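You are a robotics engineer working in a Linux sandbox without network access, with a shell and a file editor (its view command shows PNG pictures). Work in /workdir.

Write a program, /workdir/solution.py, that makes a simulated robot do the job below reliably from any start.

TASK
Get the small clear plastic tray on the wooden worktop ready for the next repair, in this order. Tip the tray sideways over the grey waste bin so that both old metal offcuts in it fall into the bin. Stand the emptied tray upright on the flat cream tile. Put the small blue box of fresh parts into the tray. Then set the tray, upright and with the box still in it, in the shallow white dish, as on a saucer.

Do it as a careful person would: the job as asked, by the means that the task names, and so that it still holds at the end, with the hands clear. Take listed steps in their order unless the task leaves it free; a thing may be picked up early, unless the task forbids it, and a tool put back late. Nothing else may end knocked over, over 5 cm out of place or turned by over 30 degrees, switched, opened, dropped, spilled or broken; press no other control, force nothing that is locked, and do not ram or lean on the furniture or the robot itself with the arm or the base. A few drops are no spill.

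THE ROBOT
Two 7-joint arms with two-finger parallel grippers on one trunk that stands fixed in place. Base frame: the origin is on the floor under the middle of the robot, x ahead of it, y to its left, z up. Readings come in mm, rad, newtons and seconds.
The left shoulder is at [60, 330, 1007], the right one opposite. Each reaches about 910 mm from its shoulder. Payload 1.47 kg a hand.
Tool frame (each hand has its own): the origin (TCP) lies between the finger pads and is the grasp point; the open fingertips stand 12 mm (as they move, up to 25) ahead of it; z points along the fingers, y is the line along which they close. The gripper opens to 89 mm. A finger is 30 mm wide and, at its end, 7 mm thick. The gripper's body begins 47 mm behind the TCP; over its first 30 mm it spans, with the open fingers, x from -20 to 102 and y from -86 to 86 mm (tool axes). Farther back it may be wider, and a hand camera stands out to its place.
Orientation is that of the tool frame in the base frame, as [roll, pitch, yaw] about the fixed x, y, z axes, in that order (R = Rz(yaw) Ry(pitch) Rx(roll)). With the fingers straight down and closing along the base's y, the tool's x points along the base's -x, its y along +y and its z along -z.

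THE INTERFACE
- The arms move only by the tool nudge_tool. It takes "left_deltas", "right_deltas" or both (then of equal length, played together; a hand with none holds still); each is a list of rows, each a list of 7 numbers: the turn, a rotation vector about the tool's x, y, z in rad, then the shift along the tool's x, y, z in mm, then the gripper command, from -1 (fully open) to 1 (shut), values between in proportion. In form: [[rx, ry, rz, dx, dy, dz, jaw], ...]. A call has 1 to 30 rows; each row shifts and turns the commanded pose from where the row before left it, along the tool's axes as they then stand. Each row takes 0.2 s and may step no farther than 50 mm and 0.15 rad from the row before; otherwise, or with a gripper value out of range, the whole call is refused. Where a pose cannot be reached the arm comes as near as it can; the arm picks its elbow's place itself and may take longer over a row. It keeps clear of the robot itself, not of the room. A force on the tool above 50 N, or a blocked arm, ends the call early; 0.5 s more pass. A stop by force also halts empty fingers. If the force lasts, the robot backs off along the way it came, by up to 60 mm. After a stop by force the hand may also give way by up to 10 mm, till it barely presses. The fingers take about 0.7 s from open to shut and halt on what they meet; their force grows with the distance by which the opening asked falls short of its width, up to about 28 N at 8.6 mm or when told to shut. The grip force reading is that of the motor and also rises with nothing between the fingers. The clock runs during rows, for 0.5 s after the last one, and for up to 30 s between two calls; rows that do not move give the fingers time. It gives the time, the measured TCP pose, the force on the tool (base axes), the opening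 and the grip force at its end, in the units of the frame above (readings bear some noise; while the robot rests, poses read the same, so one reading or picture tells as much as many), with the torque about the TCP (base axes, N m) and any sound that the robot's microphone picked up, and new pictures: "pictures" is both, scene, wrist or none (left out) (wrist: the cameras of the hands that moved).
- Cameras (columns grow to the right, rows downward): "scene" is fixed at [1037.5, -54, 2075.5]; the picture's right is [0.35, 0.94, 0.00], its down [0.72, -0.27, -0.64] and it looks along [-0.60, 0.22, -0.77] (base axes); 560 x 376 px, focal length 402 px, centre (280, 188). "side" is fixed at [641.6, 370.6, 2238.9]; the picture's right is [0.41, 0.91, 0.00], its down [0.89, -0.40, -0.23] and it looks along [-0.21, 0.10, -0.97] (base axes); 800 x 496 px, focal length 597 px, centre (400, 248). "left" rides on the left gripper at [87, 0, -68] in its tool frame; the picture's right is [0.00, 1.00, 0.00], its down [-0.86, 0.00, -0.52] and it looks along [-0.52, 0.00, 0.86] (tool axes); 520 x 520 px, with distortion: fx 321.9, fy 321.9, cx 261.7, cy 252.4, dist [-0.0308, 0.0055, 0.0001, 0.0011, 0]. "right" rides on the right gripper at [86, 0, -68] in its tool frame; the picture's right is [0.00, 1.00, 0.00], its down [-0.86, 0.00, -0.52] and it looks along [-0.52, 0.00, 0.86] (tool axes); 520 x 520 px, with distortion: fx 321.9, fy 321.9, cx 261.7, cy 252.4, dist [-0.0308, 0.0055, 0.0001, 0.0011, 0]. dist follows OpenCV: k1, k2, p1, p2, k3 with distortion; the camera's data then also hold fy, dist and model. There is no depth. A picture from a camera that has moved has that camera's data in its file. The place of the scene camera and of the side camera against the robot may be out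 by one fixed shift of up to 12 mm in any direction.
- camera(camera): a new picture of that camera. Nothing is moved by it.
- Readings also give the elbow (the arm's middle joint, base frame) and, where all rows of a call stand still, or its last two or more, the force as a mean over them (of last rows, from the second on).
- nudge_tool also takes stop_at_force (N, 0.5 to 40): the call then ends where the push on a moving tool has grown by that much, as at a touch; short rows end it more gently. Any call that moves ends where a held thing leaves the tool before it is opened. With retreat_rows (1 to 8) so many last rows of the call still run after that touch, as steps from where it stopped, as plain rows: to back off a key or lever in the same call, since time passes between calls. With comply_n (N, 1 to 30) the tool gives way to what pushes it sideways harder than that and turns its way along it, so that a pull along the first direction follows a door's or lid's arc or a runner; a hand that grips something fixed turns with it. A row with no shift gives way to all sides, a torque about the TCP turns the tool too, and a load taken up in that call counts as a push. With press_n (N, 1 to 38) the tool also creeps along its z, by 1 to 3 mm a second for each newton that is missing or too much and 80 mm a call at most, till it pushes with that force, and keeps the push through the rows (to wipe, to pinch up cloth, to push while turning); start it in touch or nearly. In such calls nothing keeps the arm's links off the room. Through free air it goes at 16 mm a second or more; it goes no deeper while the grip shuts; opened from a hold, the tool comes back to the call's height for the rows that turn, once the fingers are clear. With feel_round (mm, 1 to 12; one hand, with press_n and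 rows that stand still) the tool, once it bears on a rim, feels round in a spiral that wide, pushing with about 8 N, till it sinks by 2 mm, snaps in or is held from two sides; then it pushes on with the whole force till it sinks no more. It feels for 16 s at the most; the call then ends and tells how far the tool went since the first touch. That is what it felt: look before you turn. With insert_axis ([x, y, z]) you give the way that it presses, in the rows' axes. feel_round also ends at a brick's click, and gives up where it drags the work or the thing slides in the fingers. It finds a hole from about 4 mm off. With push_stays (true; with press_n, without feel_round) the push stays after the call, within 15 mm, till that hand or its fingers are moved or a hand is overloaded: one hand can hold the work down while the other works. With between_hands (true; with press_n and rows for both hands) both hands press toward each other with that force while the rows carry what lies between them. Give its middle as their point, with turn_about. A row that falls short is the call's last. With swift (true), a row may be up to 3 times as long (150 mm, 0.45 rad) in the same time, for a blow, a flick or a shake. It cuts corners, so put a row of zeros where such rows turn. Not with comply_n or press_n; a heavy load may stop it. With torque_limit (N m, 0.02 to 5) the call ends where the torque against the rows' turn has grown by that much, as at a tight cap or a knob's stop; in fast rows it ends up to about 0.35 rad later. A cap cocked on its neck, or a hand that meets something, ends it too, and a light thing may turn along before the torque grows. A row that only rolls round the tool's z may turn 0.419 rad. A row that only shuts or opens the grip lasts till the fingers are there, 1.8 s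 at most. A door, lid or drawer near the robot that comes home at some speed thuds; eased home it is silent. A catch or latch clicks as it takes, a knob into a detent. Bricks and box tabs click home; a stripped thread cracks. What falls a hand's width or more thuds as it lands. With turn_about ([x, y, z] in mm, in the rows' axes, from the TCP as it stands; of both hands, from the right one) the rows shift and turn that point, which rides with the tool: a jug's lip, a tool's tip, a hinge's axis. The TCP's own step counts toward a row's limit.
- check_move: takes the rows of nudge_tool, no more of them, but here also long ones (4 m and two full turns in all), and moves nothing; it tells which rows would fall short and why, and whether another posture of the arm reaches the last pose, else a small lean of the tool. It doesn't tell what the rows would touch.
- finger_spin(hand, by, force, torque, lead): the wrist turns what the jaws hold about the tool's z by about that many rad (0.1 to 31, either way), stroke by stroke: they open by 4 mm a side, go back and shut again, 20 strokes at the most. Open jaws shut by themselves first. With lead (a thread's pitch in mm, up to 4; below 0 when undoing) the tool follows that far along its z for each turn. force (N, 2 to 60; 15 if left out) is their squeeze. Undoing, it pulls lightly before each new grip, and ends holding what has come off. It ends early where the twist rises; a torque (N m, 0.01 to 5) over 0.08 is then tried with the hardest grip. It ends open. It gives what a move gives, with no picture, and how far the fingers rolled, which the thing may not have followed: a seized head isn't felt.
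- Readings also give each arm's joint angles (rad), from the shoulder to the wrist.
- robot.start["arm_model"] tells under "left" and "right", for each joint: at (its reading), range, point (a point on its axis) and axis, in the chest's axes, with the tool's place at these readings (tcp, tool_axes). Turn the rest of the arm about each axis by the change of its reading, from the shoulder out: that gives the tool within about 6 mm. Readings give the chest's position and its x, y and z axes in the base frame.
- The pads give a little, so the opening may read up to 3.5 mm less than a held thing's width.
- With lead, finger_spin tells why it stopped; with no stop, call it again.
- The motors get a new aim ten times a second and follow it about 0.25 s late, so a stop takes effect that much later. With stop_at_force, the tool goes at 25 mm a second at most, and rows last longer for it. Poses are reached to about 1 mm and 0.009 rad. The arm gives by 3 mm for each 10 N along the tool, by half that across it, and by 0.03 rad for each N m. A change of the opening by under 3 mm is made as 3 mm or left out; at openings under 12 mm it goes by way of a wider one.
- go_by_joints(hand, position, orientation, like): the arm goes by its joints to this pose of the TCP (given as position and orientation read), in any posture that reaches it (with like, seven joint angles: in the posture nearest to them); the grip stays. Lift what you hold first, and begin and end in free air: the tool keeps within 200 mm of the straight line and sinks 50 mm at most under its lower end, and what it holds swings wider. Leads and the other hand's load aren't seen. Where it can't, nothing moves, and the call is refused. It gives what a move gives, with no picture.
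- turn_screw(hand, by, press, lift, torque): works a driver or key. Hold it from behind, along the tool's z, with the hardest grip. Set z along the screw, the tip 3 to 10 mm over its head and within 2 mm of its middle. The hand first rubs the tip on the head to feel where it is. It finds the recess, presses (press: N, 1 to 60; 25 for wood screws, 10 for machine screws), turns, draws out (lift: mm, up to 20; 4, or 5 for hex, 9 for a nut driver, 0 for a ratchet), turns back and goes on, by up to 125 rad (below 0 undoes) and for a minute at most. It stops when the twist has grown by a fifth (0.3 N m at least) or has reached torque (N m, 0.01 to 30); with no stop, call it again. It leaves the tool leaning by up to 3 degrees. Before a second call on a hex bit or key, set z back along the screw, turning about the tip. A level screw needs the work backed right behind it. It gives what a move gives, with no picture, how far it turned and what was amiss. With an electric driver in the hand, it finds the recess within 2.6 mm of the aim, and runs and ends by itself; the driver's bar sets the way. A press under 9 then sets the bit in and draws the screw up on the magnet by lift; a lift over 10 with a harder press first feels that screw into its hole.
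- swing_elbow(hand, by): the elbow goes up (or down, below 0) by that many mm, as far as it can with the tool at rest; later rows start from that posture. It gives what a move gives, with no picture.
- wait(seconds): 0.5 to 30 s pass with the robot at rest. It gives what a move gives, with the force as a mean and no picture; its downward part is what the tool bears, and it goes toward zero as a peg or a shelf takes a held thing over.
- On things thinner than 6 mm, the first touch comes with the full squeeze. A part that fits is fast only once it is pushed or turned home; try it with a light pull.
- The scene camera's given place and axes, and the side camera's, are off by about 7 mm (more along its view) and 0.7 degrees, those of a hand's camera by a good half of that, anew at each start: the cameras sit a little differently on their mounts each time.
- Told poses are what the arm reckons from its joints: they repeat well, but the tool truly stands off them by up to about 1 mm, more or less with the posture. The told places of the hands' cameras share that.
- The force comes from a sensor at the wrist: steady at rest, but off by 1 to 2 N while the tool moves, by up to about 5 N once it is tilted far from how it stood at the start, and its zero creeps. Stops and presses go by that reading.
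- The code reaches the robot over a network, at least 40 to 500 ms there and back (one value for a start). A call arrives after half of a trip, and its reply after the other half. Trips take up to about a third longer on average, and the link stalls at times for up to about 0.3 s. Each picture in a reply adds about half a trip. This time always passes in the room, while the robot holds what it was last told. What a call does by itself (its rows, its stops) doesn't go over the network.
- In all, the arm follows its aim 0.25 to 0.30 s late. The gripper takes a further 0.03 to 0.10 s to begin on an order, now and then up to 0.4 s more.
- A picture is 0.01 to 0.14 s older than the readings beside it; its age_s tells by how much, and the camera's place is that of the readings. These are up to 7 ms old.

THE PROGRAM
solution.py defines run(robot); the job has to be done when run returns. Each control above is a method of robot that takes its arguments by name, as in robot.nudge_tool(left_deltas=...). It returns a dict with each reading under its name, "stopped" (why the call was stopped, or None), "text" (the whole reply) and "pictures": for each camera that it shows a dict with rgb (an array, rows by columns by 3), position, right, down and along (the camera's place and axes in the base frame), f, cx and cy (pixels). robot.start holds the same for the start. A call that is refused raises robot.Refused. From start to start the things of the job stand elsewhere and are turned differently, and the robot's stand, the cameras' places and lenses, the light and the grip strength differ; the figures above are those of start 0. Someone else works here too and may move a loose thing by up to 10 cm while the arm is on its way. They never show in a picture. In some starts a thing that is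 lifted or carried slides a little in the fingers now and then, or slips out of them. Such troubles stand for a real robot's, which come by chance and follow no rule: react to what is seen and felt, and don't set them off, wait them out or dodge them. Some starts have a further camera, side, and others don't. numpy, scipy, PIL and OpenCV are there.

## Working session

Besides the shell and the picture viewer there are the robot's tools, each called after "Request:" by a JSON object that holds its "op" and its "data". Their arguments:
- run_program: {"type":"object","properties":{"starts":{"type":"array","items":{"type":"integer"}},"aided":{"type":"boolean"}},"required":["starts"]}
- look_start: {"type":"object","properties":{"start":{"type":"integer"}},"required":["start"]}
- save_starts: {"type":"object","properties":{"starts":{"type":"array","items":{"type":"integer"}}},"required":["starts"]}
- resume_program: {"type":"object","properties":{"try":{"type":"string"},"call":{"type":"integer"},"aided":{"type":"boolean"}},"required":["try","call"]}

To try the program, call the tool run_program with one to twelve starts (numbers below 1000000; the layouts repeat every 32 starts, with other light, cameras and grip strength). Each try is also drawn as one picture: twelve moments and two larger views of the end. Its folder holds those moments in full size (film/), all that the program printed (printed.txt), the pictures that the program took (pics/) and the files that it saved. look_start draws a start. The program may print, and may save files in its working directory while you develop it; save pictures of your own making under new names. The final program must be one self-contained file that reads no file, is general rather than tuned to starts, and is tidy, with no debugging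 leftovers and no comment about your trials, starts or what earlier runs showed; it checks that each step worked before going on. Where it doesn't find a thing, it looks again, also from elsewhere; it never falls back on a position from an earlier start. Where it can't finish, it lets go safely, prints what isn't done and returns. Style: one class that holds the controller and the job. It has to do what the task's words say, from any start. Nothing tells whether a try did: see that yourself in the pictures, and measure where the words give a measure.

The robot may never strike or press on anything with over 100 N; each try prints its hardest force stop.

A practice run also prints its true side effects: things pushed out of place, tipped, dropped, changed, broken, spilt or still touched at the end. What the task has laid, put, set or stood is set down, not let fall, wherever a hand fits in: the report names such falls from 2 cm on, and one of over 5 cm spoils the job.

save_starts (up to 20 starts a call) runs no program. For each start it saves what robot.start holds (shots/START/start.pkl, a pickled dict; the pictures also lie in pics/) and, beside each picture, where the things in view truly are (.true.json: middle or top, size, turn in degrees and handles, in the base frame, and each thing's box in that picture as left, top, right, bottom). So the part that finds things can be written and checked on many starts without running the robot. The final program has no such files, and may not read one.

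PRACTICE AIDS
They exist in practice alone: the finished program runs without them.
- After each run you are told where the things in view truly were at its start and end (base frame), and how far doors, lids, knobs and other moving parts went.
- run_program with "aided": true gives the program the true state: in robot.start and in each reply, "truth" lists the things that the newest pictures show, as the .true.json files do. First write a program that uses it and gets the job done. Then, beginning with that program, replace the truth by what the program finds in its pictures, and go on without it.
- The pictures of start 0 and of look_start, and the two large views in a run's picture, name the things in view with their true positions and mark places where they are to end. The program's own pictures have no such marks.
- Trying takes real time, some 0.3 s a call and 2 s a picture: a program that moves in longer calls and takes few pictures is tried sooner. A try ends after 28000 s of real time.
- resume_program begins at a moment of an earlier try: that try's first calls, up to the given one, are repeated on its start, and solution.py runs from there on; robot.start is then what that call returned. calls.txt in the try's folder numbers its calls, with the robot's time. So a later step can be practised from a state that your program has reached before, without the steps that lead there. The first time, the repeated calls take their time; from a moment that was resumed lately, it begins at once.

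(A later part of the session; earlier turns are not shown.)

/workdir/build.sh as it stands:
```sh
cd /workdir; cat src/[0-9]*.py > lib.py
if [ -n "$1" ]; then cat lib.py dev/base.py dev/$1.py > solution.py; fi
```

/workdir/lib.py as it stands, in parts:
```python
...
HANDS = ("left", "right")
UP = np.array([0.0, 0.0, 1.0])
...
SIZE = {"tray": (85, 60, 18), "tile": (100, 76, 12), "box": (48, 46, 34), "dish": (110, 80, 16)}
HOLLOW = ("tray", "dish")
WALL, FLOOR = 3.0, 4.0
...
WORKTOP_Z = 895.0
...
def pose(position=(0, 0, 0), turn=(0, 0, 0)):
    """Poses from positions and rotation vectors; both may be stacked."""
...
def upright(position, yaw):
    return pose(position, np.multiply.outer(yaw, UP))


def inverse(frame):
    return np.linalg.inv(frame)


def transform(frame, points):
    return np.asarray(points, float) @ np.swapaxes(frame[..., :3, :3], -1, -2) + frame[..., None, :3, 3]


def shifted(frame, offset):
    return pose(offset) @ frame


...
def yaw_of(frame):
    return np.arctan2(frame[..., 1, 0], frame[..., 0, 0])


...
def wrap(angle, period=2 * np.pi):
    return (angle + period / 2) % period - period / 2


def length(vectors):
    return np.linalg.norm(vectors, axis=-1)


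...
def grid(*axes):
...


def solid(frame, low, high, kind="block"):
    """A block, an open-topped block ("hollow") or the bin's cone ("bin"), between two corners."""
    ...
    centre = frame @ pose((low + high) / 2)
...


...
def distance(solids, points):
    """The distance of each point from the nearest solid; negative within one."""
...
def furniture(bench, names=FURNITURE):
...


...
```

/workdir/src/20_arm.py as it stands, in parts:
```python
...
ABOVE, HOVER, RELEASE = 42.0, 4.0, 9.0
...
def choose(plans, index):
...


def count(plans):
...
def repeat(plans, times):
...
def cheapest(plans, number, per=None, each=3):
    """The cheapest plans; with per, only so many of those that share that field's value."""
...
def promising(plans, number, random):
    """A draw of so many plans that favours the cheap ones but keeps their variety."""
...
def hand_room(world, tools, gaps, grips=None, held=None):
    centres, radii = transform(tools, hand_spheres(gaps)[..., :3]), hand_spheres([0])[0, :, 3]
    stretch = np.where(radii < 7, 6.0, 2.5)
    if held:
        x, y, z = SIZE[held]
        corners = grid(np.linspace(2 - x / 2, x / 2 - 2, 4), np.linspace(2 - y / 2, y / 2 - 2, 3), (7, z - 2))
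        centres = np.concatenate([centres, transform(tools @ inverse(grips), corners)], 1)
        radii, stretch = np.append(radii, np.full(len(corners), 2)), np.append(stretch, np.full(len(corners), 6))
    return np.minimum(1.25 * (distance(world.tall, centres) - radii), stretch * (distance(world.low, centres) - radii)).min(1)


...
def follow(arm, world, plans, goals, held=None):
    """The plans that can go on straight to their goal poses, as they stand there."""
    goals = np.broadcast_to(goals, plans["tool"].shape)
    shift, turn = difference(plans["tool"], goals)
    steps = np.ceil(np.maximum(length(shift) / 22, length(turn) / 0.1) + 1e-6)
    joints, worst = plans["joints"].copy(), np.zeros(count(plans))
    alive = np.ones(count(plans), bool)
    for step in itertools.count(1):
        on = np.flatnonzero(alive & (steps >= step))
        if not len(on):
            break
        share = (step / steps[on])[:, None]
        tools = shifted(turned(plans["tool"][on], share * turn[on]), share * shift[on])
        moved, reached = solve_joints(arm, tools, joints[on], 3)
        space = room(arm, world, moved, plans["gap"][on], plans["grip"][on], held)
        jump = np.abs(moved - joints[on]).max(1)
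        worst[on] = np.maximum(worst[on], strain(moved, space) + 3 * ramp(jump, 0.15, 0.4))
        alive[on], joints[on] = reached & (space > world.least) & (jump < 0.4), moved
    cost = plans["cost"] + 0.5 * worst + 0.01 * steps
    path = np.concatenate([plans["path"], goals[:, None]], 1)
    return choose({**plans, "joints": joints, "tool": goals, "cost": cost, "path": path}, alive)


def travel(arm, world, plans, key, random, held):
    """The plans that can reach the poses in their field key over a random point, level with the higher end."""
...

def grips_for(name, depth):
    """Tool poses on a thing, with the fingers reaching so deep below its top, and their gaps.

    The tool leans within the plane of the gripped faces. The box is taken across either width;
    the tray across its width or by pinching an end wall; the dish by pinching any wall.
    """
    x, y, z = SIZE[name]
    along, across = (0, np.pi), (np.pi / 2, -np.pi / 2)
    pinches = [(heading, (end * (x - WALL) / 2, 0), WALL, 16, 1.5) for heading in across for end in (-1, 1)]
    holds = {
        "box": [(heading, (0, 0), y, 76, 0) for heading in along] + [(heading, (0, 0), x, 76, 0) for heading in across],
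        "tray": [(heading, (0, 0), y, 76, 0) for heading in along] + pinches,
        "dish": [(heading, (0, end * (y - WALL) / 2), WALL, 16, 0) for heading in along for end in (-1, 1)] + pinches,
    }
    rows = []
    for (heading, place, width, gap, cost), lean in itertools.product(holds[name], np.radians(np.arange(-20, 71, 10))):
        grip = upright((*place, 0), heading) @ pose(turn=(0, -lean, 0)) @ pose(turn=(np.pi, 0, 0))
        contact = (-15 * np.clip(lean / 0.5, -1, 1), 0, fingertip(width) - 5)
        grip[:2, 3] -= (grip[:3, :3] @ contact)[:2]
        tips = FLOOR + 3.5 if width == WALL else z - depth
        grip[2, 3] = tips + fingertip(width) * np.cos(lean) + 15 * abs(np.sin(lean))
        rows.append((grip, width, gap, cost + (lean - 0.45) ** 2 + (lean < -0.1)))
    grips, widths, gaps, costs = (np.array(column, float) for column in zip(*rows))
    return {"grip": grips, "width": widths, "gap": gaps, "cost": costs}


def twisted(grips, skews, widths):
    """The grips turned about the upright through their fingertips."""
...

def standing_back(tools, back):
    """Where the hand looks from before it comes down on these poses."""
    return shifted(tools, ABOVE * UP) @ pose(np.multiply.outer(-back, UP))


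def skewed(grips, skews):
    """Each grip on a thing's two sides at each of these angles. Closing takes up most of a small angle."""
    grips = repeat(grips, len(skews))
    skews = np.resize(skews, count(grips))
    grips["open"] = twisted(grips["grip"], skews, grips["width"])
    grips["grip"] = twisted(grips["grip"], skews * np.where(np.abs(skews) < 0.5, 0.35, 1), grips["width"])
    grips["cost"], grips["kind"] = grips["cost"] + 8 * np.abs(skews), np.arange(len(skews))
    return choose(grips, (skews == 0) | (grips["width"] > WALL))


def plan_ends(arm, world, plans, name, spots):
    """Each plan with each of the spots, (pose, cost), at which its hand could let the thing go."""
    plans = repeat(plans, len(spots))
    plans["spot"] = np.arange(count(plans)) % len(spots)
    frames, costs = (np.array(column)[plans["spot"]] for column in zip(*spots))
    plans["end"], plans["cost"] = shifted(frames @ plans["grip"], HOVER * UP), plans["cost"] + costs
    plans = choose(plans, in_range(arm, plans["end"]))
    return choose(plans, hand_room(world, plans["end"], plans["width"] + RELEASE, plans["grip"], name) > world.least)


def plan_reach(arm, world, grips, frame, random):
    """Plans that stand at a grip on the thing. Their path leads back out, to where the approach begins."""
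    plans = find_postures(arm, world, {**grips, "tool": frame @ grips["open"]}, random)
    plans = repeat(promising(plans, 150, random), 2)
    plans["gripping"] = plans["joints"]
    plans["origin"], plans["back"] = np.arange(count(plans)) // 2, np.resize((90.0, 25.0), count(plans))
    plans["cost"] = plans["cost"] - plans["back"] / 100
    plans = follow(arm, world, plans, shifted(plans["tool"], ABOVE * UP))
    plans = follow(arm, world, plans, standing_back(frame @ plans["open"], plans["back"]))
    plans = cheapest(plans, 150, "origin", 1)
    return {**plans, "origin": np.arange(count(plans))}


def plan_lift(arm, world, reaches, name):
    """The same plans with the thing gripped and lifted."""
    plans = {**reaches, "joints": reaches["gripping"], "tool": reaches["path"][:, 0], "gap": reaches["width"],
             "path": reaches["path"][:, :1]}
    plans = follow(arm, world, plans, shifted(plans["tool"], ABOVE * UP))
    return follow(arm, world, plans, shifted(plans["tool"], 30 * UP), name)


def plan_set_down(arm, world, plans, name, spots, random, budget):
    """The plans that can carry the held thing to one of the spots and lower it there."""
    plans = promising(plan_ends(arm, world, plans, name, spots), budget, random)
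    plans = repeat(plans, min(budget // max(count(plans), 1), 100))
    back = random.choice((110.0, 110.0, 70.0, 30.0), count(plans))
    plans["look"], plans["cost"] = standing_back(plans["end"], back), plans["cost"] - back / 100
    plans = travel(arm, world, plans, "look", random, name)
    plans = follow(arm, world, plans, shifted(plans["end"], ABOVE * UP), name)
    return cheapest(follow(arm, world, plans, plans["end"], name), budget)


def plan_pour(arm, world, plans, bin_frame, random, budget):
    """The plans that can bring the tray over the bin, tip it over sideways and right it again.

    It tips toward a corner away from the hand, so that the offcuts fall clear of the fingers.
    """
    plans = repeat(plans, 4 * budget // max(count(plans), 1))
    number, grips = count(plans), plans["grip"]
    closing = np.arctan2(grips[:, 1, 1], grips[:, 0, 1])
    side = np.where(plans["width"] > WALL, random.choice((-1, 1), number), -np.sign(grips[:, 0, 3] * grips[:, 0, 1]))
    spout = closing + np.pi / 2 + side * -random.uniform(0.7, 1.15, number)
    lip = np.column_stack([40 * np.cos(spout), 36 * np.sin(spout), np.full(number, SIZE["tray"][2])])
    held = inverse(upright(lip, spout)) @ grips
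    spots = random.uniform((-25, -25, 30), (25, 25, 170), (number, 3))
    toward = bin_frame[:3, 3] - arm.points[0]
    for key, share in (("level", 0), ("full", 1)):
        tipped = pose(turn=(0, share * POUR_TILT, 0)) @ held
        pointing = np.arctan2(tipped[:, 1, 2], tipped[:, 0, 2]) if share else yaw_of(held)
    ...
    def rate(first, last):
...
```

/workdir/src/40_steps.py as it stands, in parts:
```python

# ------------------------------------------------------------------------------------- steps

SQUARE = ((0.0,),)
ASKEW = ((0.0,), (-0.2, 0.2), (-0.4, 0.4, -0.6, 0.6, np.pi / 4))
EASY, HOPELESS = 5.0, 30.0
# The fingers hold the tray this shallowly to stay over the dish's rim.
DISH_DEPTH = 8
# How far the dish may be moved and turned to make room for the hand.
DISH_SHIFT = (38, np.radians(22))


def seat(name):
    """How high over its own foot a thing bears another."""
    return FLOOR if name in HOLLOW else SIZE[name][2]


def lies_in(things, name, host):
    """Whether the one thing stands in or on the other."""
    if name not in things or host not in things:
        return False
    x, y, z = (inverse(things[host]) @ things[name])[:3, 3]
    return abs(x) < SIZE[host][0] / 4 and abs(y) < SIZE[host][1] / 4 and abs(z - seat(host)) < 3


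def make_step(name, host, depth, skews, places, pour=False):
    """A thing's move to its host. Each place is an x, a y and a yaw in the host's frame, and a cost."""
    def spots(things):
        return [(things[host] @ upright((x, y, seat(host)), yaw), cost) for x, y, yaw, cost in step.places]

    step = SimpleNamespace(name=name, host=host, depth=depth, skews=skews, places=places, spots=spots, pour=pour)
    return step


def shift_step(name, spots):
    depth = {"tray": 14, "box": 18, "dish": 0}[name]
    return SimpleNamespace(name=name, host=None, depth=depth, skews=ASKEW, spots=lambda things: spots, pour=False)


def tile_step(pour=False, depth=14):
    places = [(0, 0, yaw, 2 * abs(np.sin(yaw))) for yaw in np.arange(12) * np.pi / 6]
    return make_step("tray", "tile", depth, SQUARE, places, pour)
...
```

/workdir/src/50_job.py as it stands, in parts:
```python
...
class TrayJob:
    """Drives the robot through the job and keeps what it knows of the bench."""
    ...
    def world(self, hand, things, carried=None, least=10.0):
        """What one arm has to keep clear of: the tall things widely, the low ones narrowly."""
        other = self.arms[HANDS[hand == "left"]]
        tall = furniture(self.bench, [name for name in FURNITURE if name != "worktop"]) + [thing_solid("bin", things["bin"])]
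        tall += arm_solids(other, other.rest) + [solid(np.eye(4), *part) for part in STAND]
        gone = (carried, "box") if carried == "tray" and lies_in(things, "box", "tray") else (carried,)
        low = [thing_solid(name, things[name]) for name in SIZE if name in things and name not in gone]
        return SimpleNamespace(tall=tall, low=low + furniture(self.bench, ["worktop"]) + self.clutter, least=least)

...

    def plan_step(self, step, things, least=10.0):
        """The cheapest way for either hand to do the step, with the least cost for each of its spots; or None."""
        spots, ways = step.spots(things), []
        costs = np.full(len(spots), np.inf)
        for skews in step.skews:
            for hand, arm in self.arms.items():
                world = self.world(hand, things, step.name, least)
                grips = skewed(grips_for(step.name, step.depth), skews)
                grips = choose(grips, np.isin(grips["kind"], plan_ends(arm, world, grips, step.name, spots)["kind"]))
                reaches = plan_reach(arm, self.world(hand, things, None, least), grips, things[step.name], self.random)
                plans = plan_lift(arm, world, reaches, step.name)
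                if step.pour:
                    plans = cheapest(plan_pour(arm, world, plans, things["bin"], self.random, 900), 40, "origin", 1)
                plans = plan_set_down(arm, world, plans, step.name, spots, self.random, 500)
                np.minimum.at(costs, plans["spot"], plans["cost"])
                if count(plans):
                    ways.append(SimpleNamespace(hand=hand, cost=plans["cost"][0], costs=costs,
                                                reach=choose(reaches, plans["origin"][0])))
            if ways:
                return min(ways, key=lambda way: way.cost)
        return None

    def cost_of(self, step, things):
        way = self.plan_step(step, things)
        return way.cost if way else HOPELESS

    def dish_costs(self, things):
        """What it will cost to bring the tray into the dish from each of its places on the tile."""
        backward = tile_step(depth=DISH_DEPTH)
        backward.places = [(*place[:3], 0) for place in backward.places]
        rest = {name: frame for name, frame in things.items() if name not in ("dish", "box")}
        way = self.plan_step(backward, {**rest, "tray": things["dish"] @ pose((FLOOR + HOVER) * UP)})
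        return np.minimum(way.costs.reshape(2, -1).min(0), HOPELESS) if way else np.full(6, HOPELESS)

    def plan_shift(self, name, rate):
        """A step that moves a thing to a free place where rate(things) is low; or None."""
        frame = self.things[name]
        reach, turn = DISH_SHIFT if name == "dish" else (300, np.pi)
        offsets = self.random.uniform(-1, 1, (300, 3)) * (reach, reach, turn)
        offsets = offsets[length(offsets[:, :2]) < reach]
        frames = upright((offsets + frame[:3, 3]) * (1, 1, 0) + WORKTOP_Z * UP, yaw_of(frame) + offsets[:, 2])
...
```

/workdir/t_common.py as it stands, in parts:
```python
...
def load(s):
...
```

```bash
cd /workdir; python - <<'EOF'
s=open('/workdir/src/20_arm.py').read()
a=s.index('def grips_for'); b=s.index('    rows = []\n')
s=s[:a]+'''def grips_for(name, depth):
    """Tool poses on a thing, with the fingers reaching so deep below its top, and their gaps.

    The tool leans within the plane of the gripped faces. A thing is taken across its width
    or, if it is hollow, by pinching a wall.
    """
    x, y, z = SIZE[name]
    holds = []
    for turn in range(4):
        heading, width = turn * np.pi / 2, (y, x)[turn % 2]
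        if width < 70:
            holds.append((heading, (0, 0), width, 76, 0))
        if name in HOLLOW:
            wall = np.array([-np.sin(heading), np.cos(heading)]) * (width - WALL) / 2
            holds += [(heading, side * wall, WALL, 16, 1.5) for side in (-1, 1)]
'''+s[b:].replace("holds[name]","holds")
a=s.index('def skewed'); b=s.index('def plan_ends')
s=s[:a]+'''def skewed(grips, skews):
    """Each grip at each of these angles to the thing. Closing takes up most of a small angle."""
    grips = repeat(grips, len(skews))
    skews, pinched = np.resize(skews, count(grips)), grips["width"] == WALL
    small = np.abs(skews) < 0.5
    grips["open"] = twisted(grips["grip"], skews, grips["width"])
    grips["grip"] = twisted(grips["grip"], skews * np.where(small, 0.35, 1) * ~pinched, grips["width"])
    grips["gap"] = np.minimum(grips["gap"] + 30 * np.abs(skews), 86)
    grips["cost"], grips["kind"] = grips["cost"] + 8 * np.abs(skews), np.arange(len(skews))
    return choose(grips, small | ~pinched)


'''+s[b:]
s=s.replace('-np.sign(grips[:, 0, 3] * grips[:, 0, 1]))','-np.sign((grips[:, :2, 3] * grips[:, :2, 1]).sum(1)))')
s=s.replace('''    return np.minimum(1.25 * (distance(world.tall, centres) - radii), stretch * (distance(world.low, centres) - radii)).min(1)''',
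'''    tall, low = (distance(solids, centres) - radii for solids in (world.tall, world.low))
    return (stretch * np.minimum(tall / 2, low)).min(1)''')
s=s.replace('''def plan_lift(arm, world, reaches, name):''','''def plan_lift(arm, world, reaches, step):''').replace('''    plans = follow(arm, world, plans, shifted(plans["tool"], ABOVE * UP))
    return follow(arm, world, plans, shifted(plans["tool"], 30 * UP), name)''','''    plans = follow(arm, world, plans, shifted(plans["tool"], step.lift * UP))
    return follow(arm, world, plans, shifted(plans["tool"], step.lift / 2 * UP), step.name)''')
a=s.index('def plan_set_down'); b=s.index('def plan_pour')
s=s[:a]+'''def plan_set_down(arm, world, plans, step, spots, random, budget):
    """The plans that can carry the held thing to one of the spots and lower it there."""
    plans = promising(plan_ends(arm, world, plans, step.name, spots), budget, random)
    plans = repeat(plans, min(budget // max(count(plans), 1), 100))
    back = random.choice((110.0, 110.0, 60.0, 20.0), count(plans)) * bool(step.host)
    plans["above"] = shifted(plans["end"], step.lift * UP)
    plans["look"], plans["cost"] = drawn_back(plans["above"], back), plans["cost"] - back / 100
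    plans = travel(arm, world, plans, "look", random, step.name)
    for key in ("above", "end"):
        plans = follow(arm, world, plans, plans[key], step.name)
    return cheapest(plans, budget)


'''+s[b:]
a=s.index('def standing_back'); b=s.index('def skewed')
s=s[:a]+'''def drawn_back(tools, back):
    return tools @ pose(np.multiply.outer(-back, UP))


'''+s[b:]
s=s.replace('''standing_back(frame @ plans["open"], plans["back"])''','''drawn_back(plans["tool"], plans["back"])''')
s=s.replace('''    cost = plans["cost"] + 0.5 * worst + 0.01 * steps''','''    cost = plans["cost"] + 0.5 * worst + 0.02 * steps''')
open('/workdir/src/20_arm.py','w').write(s)

open('/workdir/src/40_steps.py','w').write('''
# ------------------------------------------------------------------------------------- steps

SQUARE = ((0.0,),)
ASKEW = ((0.0,), (-0.2, 0.2), (-0.4, 0.4, -0.6, 0.6, np.pi / 4))
EASY, HARD, HOPELESS = 5.0, 9.0, 30.0
# The fingers hold the tray this shallowly to stay over the dish's rim.
DISH_DEPTH = 8
# How far the dish may be moved and turned to make room for the hand.
DISH_SHIFT = (38, np.radians(22))
TILE_YAWS = np.arange(12) * np.pi / 6
BOX_OFFSETS = (-10, 0, 10)


def seat(name):
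    """How high over its own foot a thing bears another."""
    return FLOOR if name in HOLLOW else SIZE[name][2]


def lies_in(things, name, host):
    """Whether the one thing stands in or on the other."""
    if name not in things or host not in things:
        return False
    x, y, z = (inverse(things[host]) @ things[name])[:3, 3]
    return abs(x) < SIZE[host][0] / 4 and abs(y) < SIZE[host][1] / 4 and abs(z - seat(host)) < 3


def after(things, name, frame):
    """The things as they will stand when this one has gone there, with what it holds."""
    result = {**things, name: frame}
    if name == "tray" and lies_in(things, "box", "tray"):
        result["box"] = frame @ inverse(things["tray"]) @ things["box"]
    return result


def make_step(name, host, places, depth=14, skews=SQUARE, pour=False):
    """A thing's move to one of several places, (pose, cost) each: on its host, or else in the base frame."""
    places = [place for place in places if place[1] < min(cost for _, cost in places) + HOPELESS / 2]
    least = min(cost for _, cost in places)
    return SimpleNamespace(name=name, host=host, places=[(frame, cost - least) for frame, cost in places],
                           depth=depth, skews=skews, pour=pour, lift=8.0 if name == "dish" else ABOVE)


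def spots_of(step, things):
    base = things[step.host] @ pose(seat(step.host) * UP) if step.host else np.eye(4)
    return [(base @ frame, cost) for frame, cost in step.places]


def tile_step(costs, **details):
    return make_step("tray", "tile", [(upright((0, 0, 0), yaw), cost) for yaw, cost in zip(TILE_YAWS, costs)], **details)


def box_step(costs):
    places = [(upright((x, 0, 0), turn * np.pi / 2), cost + 0.5 * (turn % 2))
              for x, cost in zip(BOX_OFFSETS, costs) for turn in range(4)]
    return make_step("box", "tray", places, 16, ASKEW)


def dish_step():
    places = [(upright((x, y, 0), yaw), abs(x) / 10 + abs(y)) for x, y in ((0, 0), (-4, 0), (4, 0), (0, -3), (0, 3))
              for yaw in (0, np.pi)]
    return make_step("tray", "dish", places, DISH_DEPTH)
''')
s=open('/workdir/src/50_job.py').read()
a=s.index('    def plan_step')
s=s[:a]+'''    def plan_step(self, step, things, least=10.0):
        """The cheapest way for either hand to do the step, with the least cost for each of its places."""
        spots = spots_of(step, things)
        best = SimpleNamespace(step=step, hand=None, cost=HOPELESS, costs=np.full(len(spots), HOPELESS))
        for skews, (hand, arm) in itertools.product(step.skews, self.arms.items()):
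            if best.cost < EASY and skews[0]:
                break
            world = self.world(hand, things, step.name, least)
            grips = skewed(grips_for(step.name, step.depth), skews)
            grips = choose(grips, np.isin(grips["kind"], plan_ends(arm, world, grips, step.name, spots)["kind"]))
            reaches = plan_reach(arm, self.world(hand, things, None, least), grips, things[step.name], self.random)
            plans = plan_lift(arm, world, reaches, step)
            if step.pour:
                plans = cheapest(plan_pour(arm, world, plans, things["bin"], self.random, 900), 40, "origin", 1)
            plans = plan_set_down(arm, world, plans, step, spots, self.random, 500)
            np.minimum.at(best.costs, plans["spot"], plans["cost"])
            if count(plans) and plans["cost"][0] < best.cost:
                best.hand, best.cost, best.reach = hand, plans["cost"][0], choose(reaches, plans["origin"][0])
        return best

    def dish_costs(self, things):
        """What it will cost to bring the tray into the dish from each of its places on the tile."""
        rest = {name: frame for name, frame in things.items() if name not in ("dish", "box")}
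        rest["tray"] = things["dish"] @ pose((FLOOR + HOVER) * UP)
        costs = self.plan_step(tile_step(0 * TILE_YAWS, depth=DISH_DEPTH), rest).costs
        return np.minimum(costs, np.roll(costs, len(costs) // 2))

    def free_places(self, name):
        """Poses near a thing at which it would stand on the worktop clear of all else."""
        frame, (x, y, _) = self.things[name], SIZE[name]
        reach, turn = DISH_SHIFT if name == "dish" else (250, np.pi)
        offsets = self.random.uniform(-1, 1, (400, 3)) * (reach, reach, turn)
        offsets = offsets[length(offsets[:, :2]) < reach]
        frames = upright((offsets + frame[:3, 3]) * (1, 1, 0) + WORKTOP_Z * UP, yaw_of(frame) + offsets[:, 2])
        feet = transform(frames, grid(np.linspace(-x, x, 7) / 2, np.linspace(-y, y, 5) / 2, [8]))
        world = self.world(HANDS[0], self.things, name)
        clear = distance(world.tall + world.low[1:], feet).min(1) > 3 + reach / 20
        return frames[clear & (distance(furniture(self.bench, ["cupboard"]), feet - 200 * UP).max(1) < -10)]

    def plan_shift(self, name, rate):
        """A way to move a thing to a free place where rate(things) is low. Its cost includes that rate."""
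        good = []
        for _ in range(4):
            frames = self.free_places(name)[:60]
            places = [(frame, 0) for frame in frames]
            costs = self.plan_step(make_step(name, None, places, skews=ASKEW), self.things).costs if places else []
            for index in np.argsort(costs):
                if costs[index] < HOPELESS and sum(cost < EASY for _, cost in good) < 4:
                    good.append((frames[index], rate(after(self.things, name, frames[index]))))
            if sum(cost < HARD for _, cost in good) >= 2:
                break
        good = [place for place in good if place[1] < HOPELESS]
        if not good:
            return SimpleNamespace(hand=None, cost=HOPELESS)
        way = self.plan_step(make_step(name, None, good, skews=ASKEW), self.things)
        way.cost += min(cost for _, cost in good)
        return way
'''
s=s.replace('''low=low + furniture(self.bench, ["worktop"]) + self.clutter''','''low=furniture(self.bench, ["worktop"]) + low + self.clutter''')
open('/workdir/src/50_job.py','w').write(s)
EOF
sh build.sh; cat > t_plan.py <<'EOF'
from t_common import *
class Fake: pass
def job(s):
    d,th,b=load(s); r=Fake(); r.start=d; j=TrayJob(r); j.bench=b; j.things=th; j.clutter=[solid(b,(110,380,0),(240,490,25))]
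    return j
def desc(w):
    if not w.hand: return '       none        '
    r=w.reach; sk=np.degrees(wrap(yaw_of(r['open']),np.pi/2)); return f"{w.hand[0]} w{r['width']:2.0f} l{np.degrees(np.arcsin(r['grip'][2,0])):3.0f} s{sk:3.0f} c{w.cost:4.1f}"
def do(j,w):
    n=w.step.name; f,c=spots_of(w.step,j.things)[w.costs.argmin()]; d=inverse(j.bench)@f; e=inverse(j.bench)@j.things[n]; j.things=after(j.things,n,f)
    return desc(w)+('' if w.step.host else f' by {(d-e)[:2,3].round()} {np.degrees(wrap(yaw_of(d)-yaw_of(e))):.0f}')
def solve(j,st):
    w=j.plan_step(st,j.things); out=''
    if w.cost>HARD:
        v=j.plan_shift(st.name,lambda th:j.plan_step(st,th).cost)
        if v.cost+1<w.cost: out=f'[{w.cost:.0f} shift '+do(j,v)+'] '; w=j.plan_step(st,j.things)
        else: out='[noshift]'
    return out+(do(j,w) if w.hand else 'NONE')
if __name__=='__main__':
  for s in [int(a) for a in sys.argv[1:]] or range(31):
    j=job(s); t=time.time(); line=f'{s:2d} '
    dc=j.dish_costs(j.things); line+=f'dc {dc.min():4.1f} '
    if dc.min()>EASY:
        v=j.plan_shift('dish',lambda th:j.dish_costs(th).min())
        if v.cost+1<dc.min(): line+='[dish '+do(j,v)+'] '; dc=j.dish_costs(j.things)
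        else: line+='[no dish shift] '
    line+='pour '+solve(j,tile_step(dc+2*np.abs(np.sin(TILE_YAWS)),pour=True))
    line+=' | box '+solve(j,box_step([j.plan_step(dish_step(),{**j.things,'box':j.things['tray']@pose((x,0,4))}).cost for x in BOX_OFFSETS]))
    line+=' | dish '+solve(j,dish_step())
    print(line,f'{time.time()-t:.0f}s',flush=True)
EOF
python t_plan.py 3 && (python t_plan.py $(seq 0 2 30) > /tmp/a.txt &  python t_plan.py $(seq 1 2 29) > /tmp/b.txt; wait); sort -n /tmp/a.txt /tmp/b.txt
```

```text
 3 dc  1.5 pour r w60 l 50 s  0 c 3.6 | box r w46 l 20 s  0 c 0.1 | dish r w 3 l 40 s  0 c 1.9 5s
 0 dc  3.4 pour l w60 l 40 s  0 c 5.0 | box l w48 l 50 s -0 c 0.5 | dish [30 shift l w60 l 30 s  0 c 5.6 by [-121.   83.] 81] l w 3 l 60 s -0 c 7.6 11s
 1 dc  5.8 [no dish shift] pour [30 shift r w 3 l 40 s  0 c10.0 by [11. 41.] -39] r w 3 l 50 s  0 c 5.7 | box r w48 l 40 s -0 c-0.2 | dish [noshift]NONE 20s
 2 dc  1.3 pour r w 3 l 60 s  0 c 8.2 | box r w46 l 50 s  0 c-0.4 | dish r w 3 l 40 s  0 c 2.3 4s
 3 dc  1.5 pour r w60 l 50 s  0 c 3.6 | box r w46 l 20 s  0 c 0.1 | dish r w 3 l 40 s  0 c 1.9 6s
 4 dc  0.6 pour [15 shift l w 3 l 40 s  0 c 9.4 by [ -26. -110.] 51] l w60 l 50 s  0 c 6.9 | box l w46 l 30 s  0 c 2.4 | dish l w60 l 50 s  0 c 0.3 14s
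 5 dc -0.0 pour r w60 l 40 s  0 c 4.3 | box r w48 l 50 s  0 c-0.4 | dish r w60 l 40 s  0 c-0.1 6s
 6 dc  1.9 pour r w60 l 40 s  0 c 3.2 | box r w46 l 40 s  0 c-0.6 | dish [noshift]NONE 26s
 7 dc  3.0 pour r w 3 l 50 s -0 c 5.0 | box r w46 l 40 s  0 c 0.5 | dish [noshift]NONE 7s
 8 dc -0.6 pour r w 3 l 40 s -0 c 4.4 | box r w48 l 60 s-23 c 4.7 | dish r w60 l 30 s  0 c-0.6 5s
 9 dc -0.4 pour r w60 l 50 s  0 c 3.4 | box r w48 l 50 s -0 c 0.1 | dish r w60 l 50 s  0 c 0.1 8s
10 dc  1.1 pour r w60 l 40 s  0 c 3.9 | box r w48 l 70 s -0 c 2.3 | dish r w 3 l 40 s -0 c 1.8 7s
11 dc  0.5 pour r w 3 l 40 s  0 c 4.4 | box r w48 l 70 s -0 c 0.9 | dish r w60 l 50 s  0 c 0.1 7s
12 dc  1.7 pour r w 3 l 60 s -0 c 6.1 | box r w46 l 30 s  0 c-0.7 | dish r w 3 l 40 s -0 c 3.8 4s
13 dc -0.3 pour r w60 l 40 s  0 c 3.6 | box r w48 l 40 s 11 c 2.7 | dish r w60 l 40 s  0 c-0.3 5s
14 dc  1.6 pour r w 3 l 40 s  0 c 5.2 | box r w48 l 40 s 23 c 4.1 | dish r w 3 l 40 s  0 c 2.6 4s
15 dc  1.2 pour r w 3 l 60 s -0 c 4.9 | box [30 shift l w48 l 50 s-23 c 9.5 by [208.  -9.] 35] r w46 l 40 s  0 c-0.2 | dish r w 3 l 40 s -0 c 1.9 33s
16 dc  2.7 pour r w60 l 60 s  0 c 4.5 | box r w48 l 50 s -0 c 0.7 | dish r w 3 l 50 s -0 c 4.7 6s
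17 dc -1.0 pour r w60 l 30 s  0 c 3.7 | box r w48 l 30 s  0 c-0.6 | dish r w60 l 30 s  0 c-0.5 8s
18 dc  1.8 pour r w60 l 40 s  0 c 3.9 | box r w48 l 40 s  0 c-0.2 | dish r w 3 l 40 s -0 c 3.0 5s
19 dc  1.5 pour r w 3 l 40 s  0 c 5.5 | box r w46 l 60 s 11 c 3.8 | dish r w 3 l 40 s  0 c 2.3 6s
20 dc  1.3 pour r w60 l 40 s  0 c 3.8 | box r w46 l 50 s-11 c 1.1 | dish r w60 l 50 s  0 c 0.5 7s
21 dc  1.1 pour r w 3 l 60 s  0 c 5.7 | box r w46 l 30 s  0 c-0.7 | dish r w 3 l 40 s  0 c 1.8 5s
22 dc  1.3 pour r w60 l 40 s  0 c 3.6 | box r w48 l 60 s  0 c 0.3 | dish r w 3 l 40 s  0 c 1.9 9s
23 dc  1.4 pour r w60 l 40 s  0 c 3.2 | box r w48 l 60 s  0 c 0.5 | dish r w 3 l 40 s -0 c 2.0 5s
24 dc  1.4 pour r w60 l 40 s  0 c 3.7 | box r w46 l 30 s  0 c-0.7 | dish r w60 l 50 s  0 c 0.6 6s
25 dc  2.5 pour r w60 l 50 s  0 c 4.6 | box r w46 l 30 s  0 c-0.7 | dish r w 3 l 50 s -0 c 5.6 4s
26 dc  1.2 pour r w 3 l 50 s  0 c 5.1 | box r w48 l 40 s-11 c 2.2 | dish r w60 l 60 s  0 c 1.2 5s
27 dc  1.3 pour r w60 l 40 s  0 c 3.9 | box r w46 l 40 s  0 c-0.4 | dish r w 3 l 40 s -0 c 2.0 5s
28 dc  1.1 pour r w 3 l 50 s  0 c 4.9 | box r w48 l 50 s -0 c-0.3 | dish r w 3 l 40 s  0 c 1.8 7s
29 dc  1.4 pour r w 3 l 50 s  0 c 5.3 | box r w46 l 40 s  0 c-0.5 | dish r w60 l 60 s  0 c 0.9 5s
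30 dc  1.3 pour r w 3 l 40 s -0 c 7.4 | box r w48 l 50 s  0 c 0.9 | dish r w60 l 50 s  0 c 0.5 6s
```

```bash
cd /workdir; python - <<'EOF'
s=open('/workdir/src/50_job.py').read()
a=s.index('        rest = {name: frame'); b=s.index('        return np.minimum(costs, np.roll')
s=s[:a]+'''        costs = HOPELESS
        for yaw in (0, np.pi):
            tray = things["dish"] @ upright((0, 0, FLOOR + HOVER), yaw) @ pose((7, 0, 0))
            done = {**things, "tray": tray, "box": tray @ pose((max(BOX_OFFSETS), 0, FLOOR))}
            costs = np.minimum(costs, self.plan_step(tile_step(0 * TILE_YAWS, depth=DISH_DEPTH), done).costs)
'''+s[b:]
open('/workdir/src/50_job.py','w').write(s)
EOF
sh build.sh; (python t_plan.py 0 4 6 12 16 > /tmp/a.txt &  python t_plan.py 1 7 25 14 29 > /tmp/b.txt; wait); sort -n /tmp/a.txt /tmp/b.txt
```

```text
 0 dc 10.1 [dish l w 3 l 40 s  0 c 5.2 by [-29.  -3.] -16] pour l w60 l 50 s  0 c 4.4 | box l w48 l 50 s -0 c 0.5 | dish l w60 l 60 s  0 c 0.3 9s
 1 dc 30.0 [dish r w 3 l 40 s  0 c 5.2 by [-34.  -1.] -21] pour r w 3 l 50 s  0 c 7.0 | box r w48 l 50 s -0 c-0.3 | dish r w60 l 40 s  0 c 1.3 9s
 4 dc  0.5 pour [15 shift l w 3 l 40 s  0 c 9.8 by [ -83. -120.] 97] l w60 l 40 s  0 c 5.3 | box l w46 l 30 s  0 c 2.1 | dish l w60 l 40 s  0 c 0.6 25s
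 6 dc 30.0 [dish r w 3 l 40 s  0 c 3.9 by [-26.  -8.] -13] pour r w60 l 40 s  0 c 3.3 | box r w46 l 40 s  0 c-0.6 | dish r w60 l 50 s  0 c 0.1 11s
 7 dc 30.0 [dish r w 3 l 50 s  0 c 3.1 by [-34.   6.] -19] pour r w 3 l 50 s -0 c 4.7 | box r w46 l 40 s  0 c-0.2 | dish r w60 l 40 s  0 c 0.8 10s
12 dc  3.5 pour r w 3 l 50 s -0 c 5.0 | box r w46 l 30 s  0 c-0.7 | dish r w 3 l 40 s -0 c 3.8 4s
14 dc  2.0 pour r w 3 l 50 s  0 c 4.6 | box r w48 l 40 s 23 c 3.9 | dish r w 3 l 40 s  0 c 2.6 4s
16 dc  4.2 pour r w60 l 40 s  0 c 4.5 | box r w48 l 60 s -0 c 0.4 | dish r w 3 l 50 s  0 c 5.4 5s
25 dc  4.1 pour r w60 l 50 s  0 c 4.6 | box r w46 l 30 s  0 c-0.7 | dish r w 3 l 50 s -0 c 5.6 4s
29 dc  5.0 pour r w 3 l 40 s  0 c 5.1 | box r w46 l 40 s  0 c-0.4 | dish r w60 l 60 s  0 c 0.9 5s
```

```bash
cd /workdir; python - <<'EOF'
import pickle,numpy as np
L=pickle.load(open('runs/008_start25/log.pkl','rb'))
for i in range(10,16):
    c,k,r,n=L[i]; t=r.get('truth'); print(i,c,[ (x['name'],x.get('centre')) for x in (t['things'] if isinstance(t,dict) else t or [])][:6])
print(L[11][2]['text'][:500]); print({k:v for k,v in L[11][2]['pictures']['right'].items() if k!='rgb'}); print(L[11][2].keys())
EOF
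du -sh runs/008_start25; df -h /workdir | tail -1
```

```text
10 nudge_tool [('screw tray', [716.0, -13.0, 904.0]), ('waste bin', [538.0, 93.0, 1030.0]), ('metal offcut', [709.0, -26.0, 900.0]), ('metal offcut', [724.0, 0.0, 900.0]), ('ceramic soldering tile', [747.0, -270.0, 901.0]), ('motors box', [681.0, -201.0, 912.0])]
11 camera [('screw tray', [716.0, -13.0, 904.0]), ('waste bin', [538.0, 93.0, 1030.0]), ('metal offcut', [709.0, -26.0, 900.0]), ('ceramic soldering tile', [747.0, -270.0, 901.0]), ('motors box', [681.0, -201.0, 912.0]), ('screw tray', None)]
12 nudge_tool [('screw tray', [716.0, -13.0, 904.0]), ('waste bin', [538.0, 93.0, 1030.0]), ('metal offcut', [709.0, -26.0, 900.0]), ('ceramic soldering tile', [747.0, -270.0, 901.0]), ('motors box', [681.0, -201.0, 961.0]), ('screw tray', None)]
13 camera [('screw tray', [716.0, -13.0, 904.0]), ('waste bin', [538.0, 93.0, 1030.0]), ('metal offcut', [709.0, -26.0, 900.0]), ('metal offcut', [724.0, 0.0, 900.0]), ('ceramic soldering tile', [747.0, -270.0, 901.0]), ('motors box', [681.0, -201.0, 962.0])]
14 wait [('screw tray', [716.0, -13.0, 904.0]), ('waste bin', [538.0, 93.0, 1030.0]), ('metal offcut', [709.0, -26.0, 900.0]), ('metal offcut', [724.0, 0.0, 900.0]), ('ceramic soldering tile', [747.0, -270.0, 901.0]), ('motors box', [681.0, -201.0, 961.0])]
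15 camera [('screw tray', [716.0, -13.0, 904.0]), ('waste bin', [538.0, 93.0, 1030.0]), ('metal offcut', [709.0, -26.0, 900.0]), ('metal offcut', [724.0, 0.0, 900.0]), ('ceramic soldering tile', [747.0, -270.0, 901.0]), ('motors box', [681.0, -201.0, 961.0])]
taken
{'position': array([ 714.3, -166.1, 1043.2]), 'right': array([ 7.080e-01, -7.062e-01,  3.000e-04]), 'down': array([-0.7061, -0.7079,  0.0179]), 'along': array([-0.0124, -0.0129, -0.9998]), 'f': 321.9, 'cx': 261.7, 'cy': 252.4, 'fy': 321.9, 'dist': array([-0.0308,  0.0055,  0.0001,  0.0011,  0.    ]), 'model': 'radial', 'age_s': 0.131}
dict_keys(['stopped', 'text', 'taken', 'truth', 'pictures'])
48M	runs/008_start25
/dev/vda        252G  1.8G   80G   3% /
```

```bash
cd /workdir; ls; wc -l src/*.py dev/*.py; cat build.sh
```

```text
bench_est.pkl
build.sh
dev
devbase.py
dump.py
exp1.py
exp2.py
exp3.py
kin.py
lib.py
mont.py
pics
runs
shots
solution.py
src
start0
t_bench.py
t_common.py
t_dbg.py
t_dbg2.py
t_dbg3.py
t_plan.py
view
vis.py
  161 src/10_head.py
  411 src/20_arm.py
  223 src/30_see.py
   62 src/40_steps.py
  157 src/50_job.py
   44 dev/base.py
   34 dev/e1.py
   36 dev/e2.py
 1128 total
cd /workdir; cat src/[0-9]*.py > lib.py
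if [ -n "$1" ]; then cat lib.py dev/base.py dev/$1.py > solution.py; fi
```

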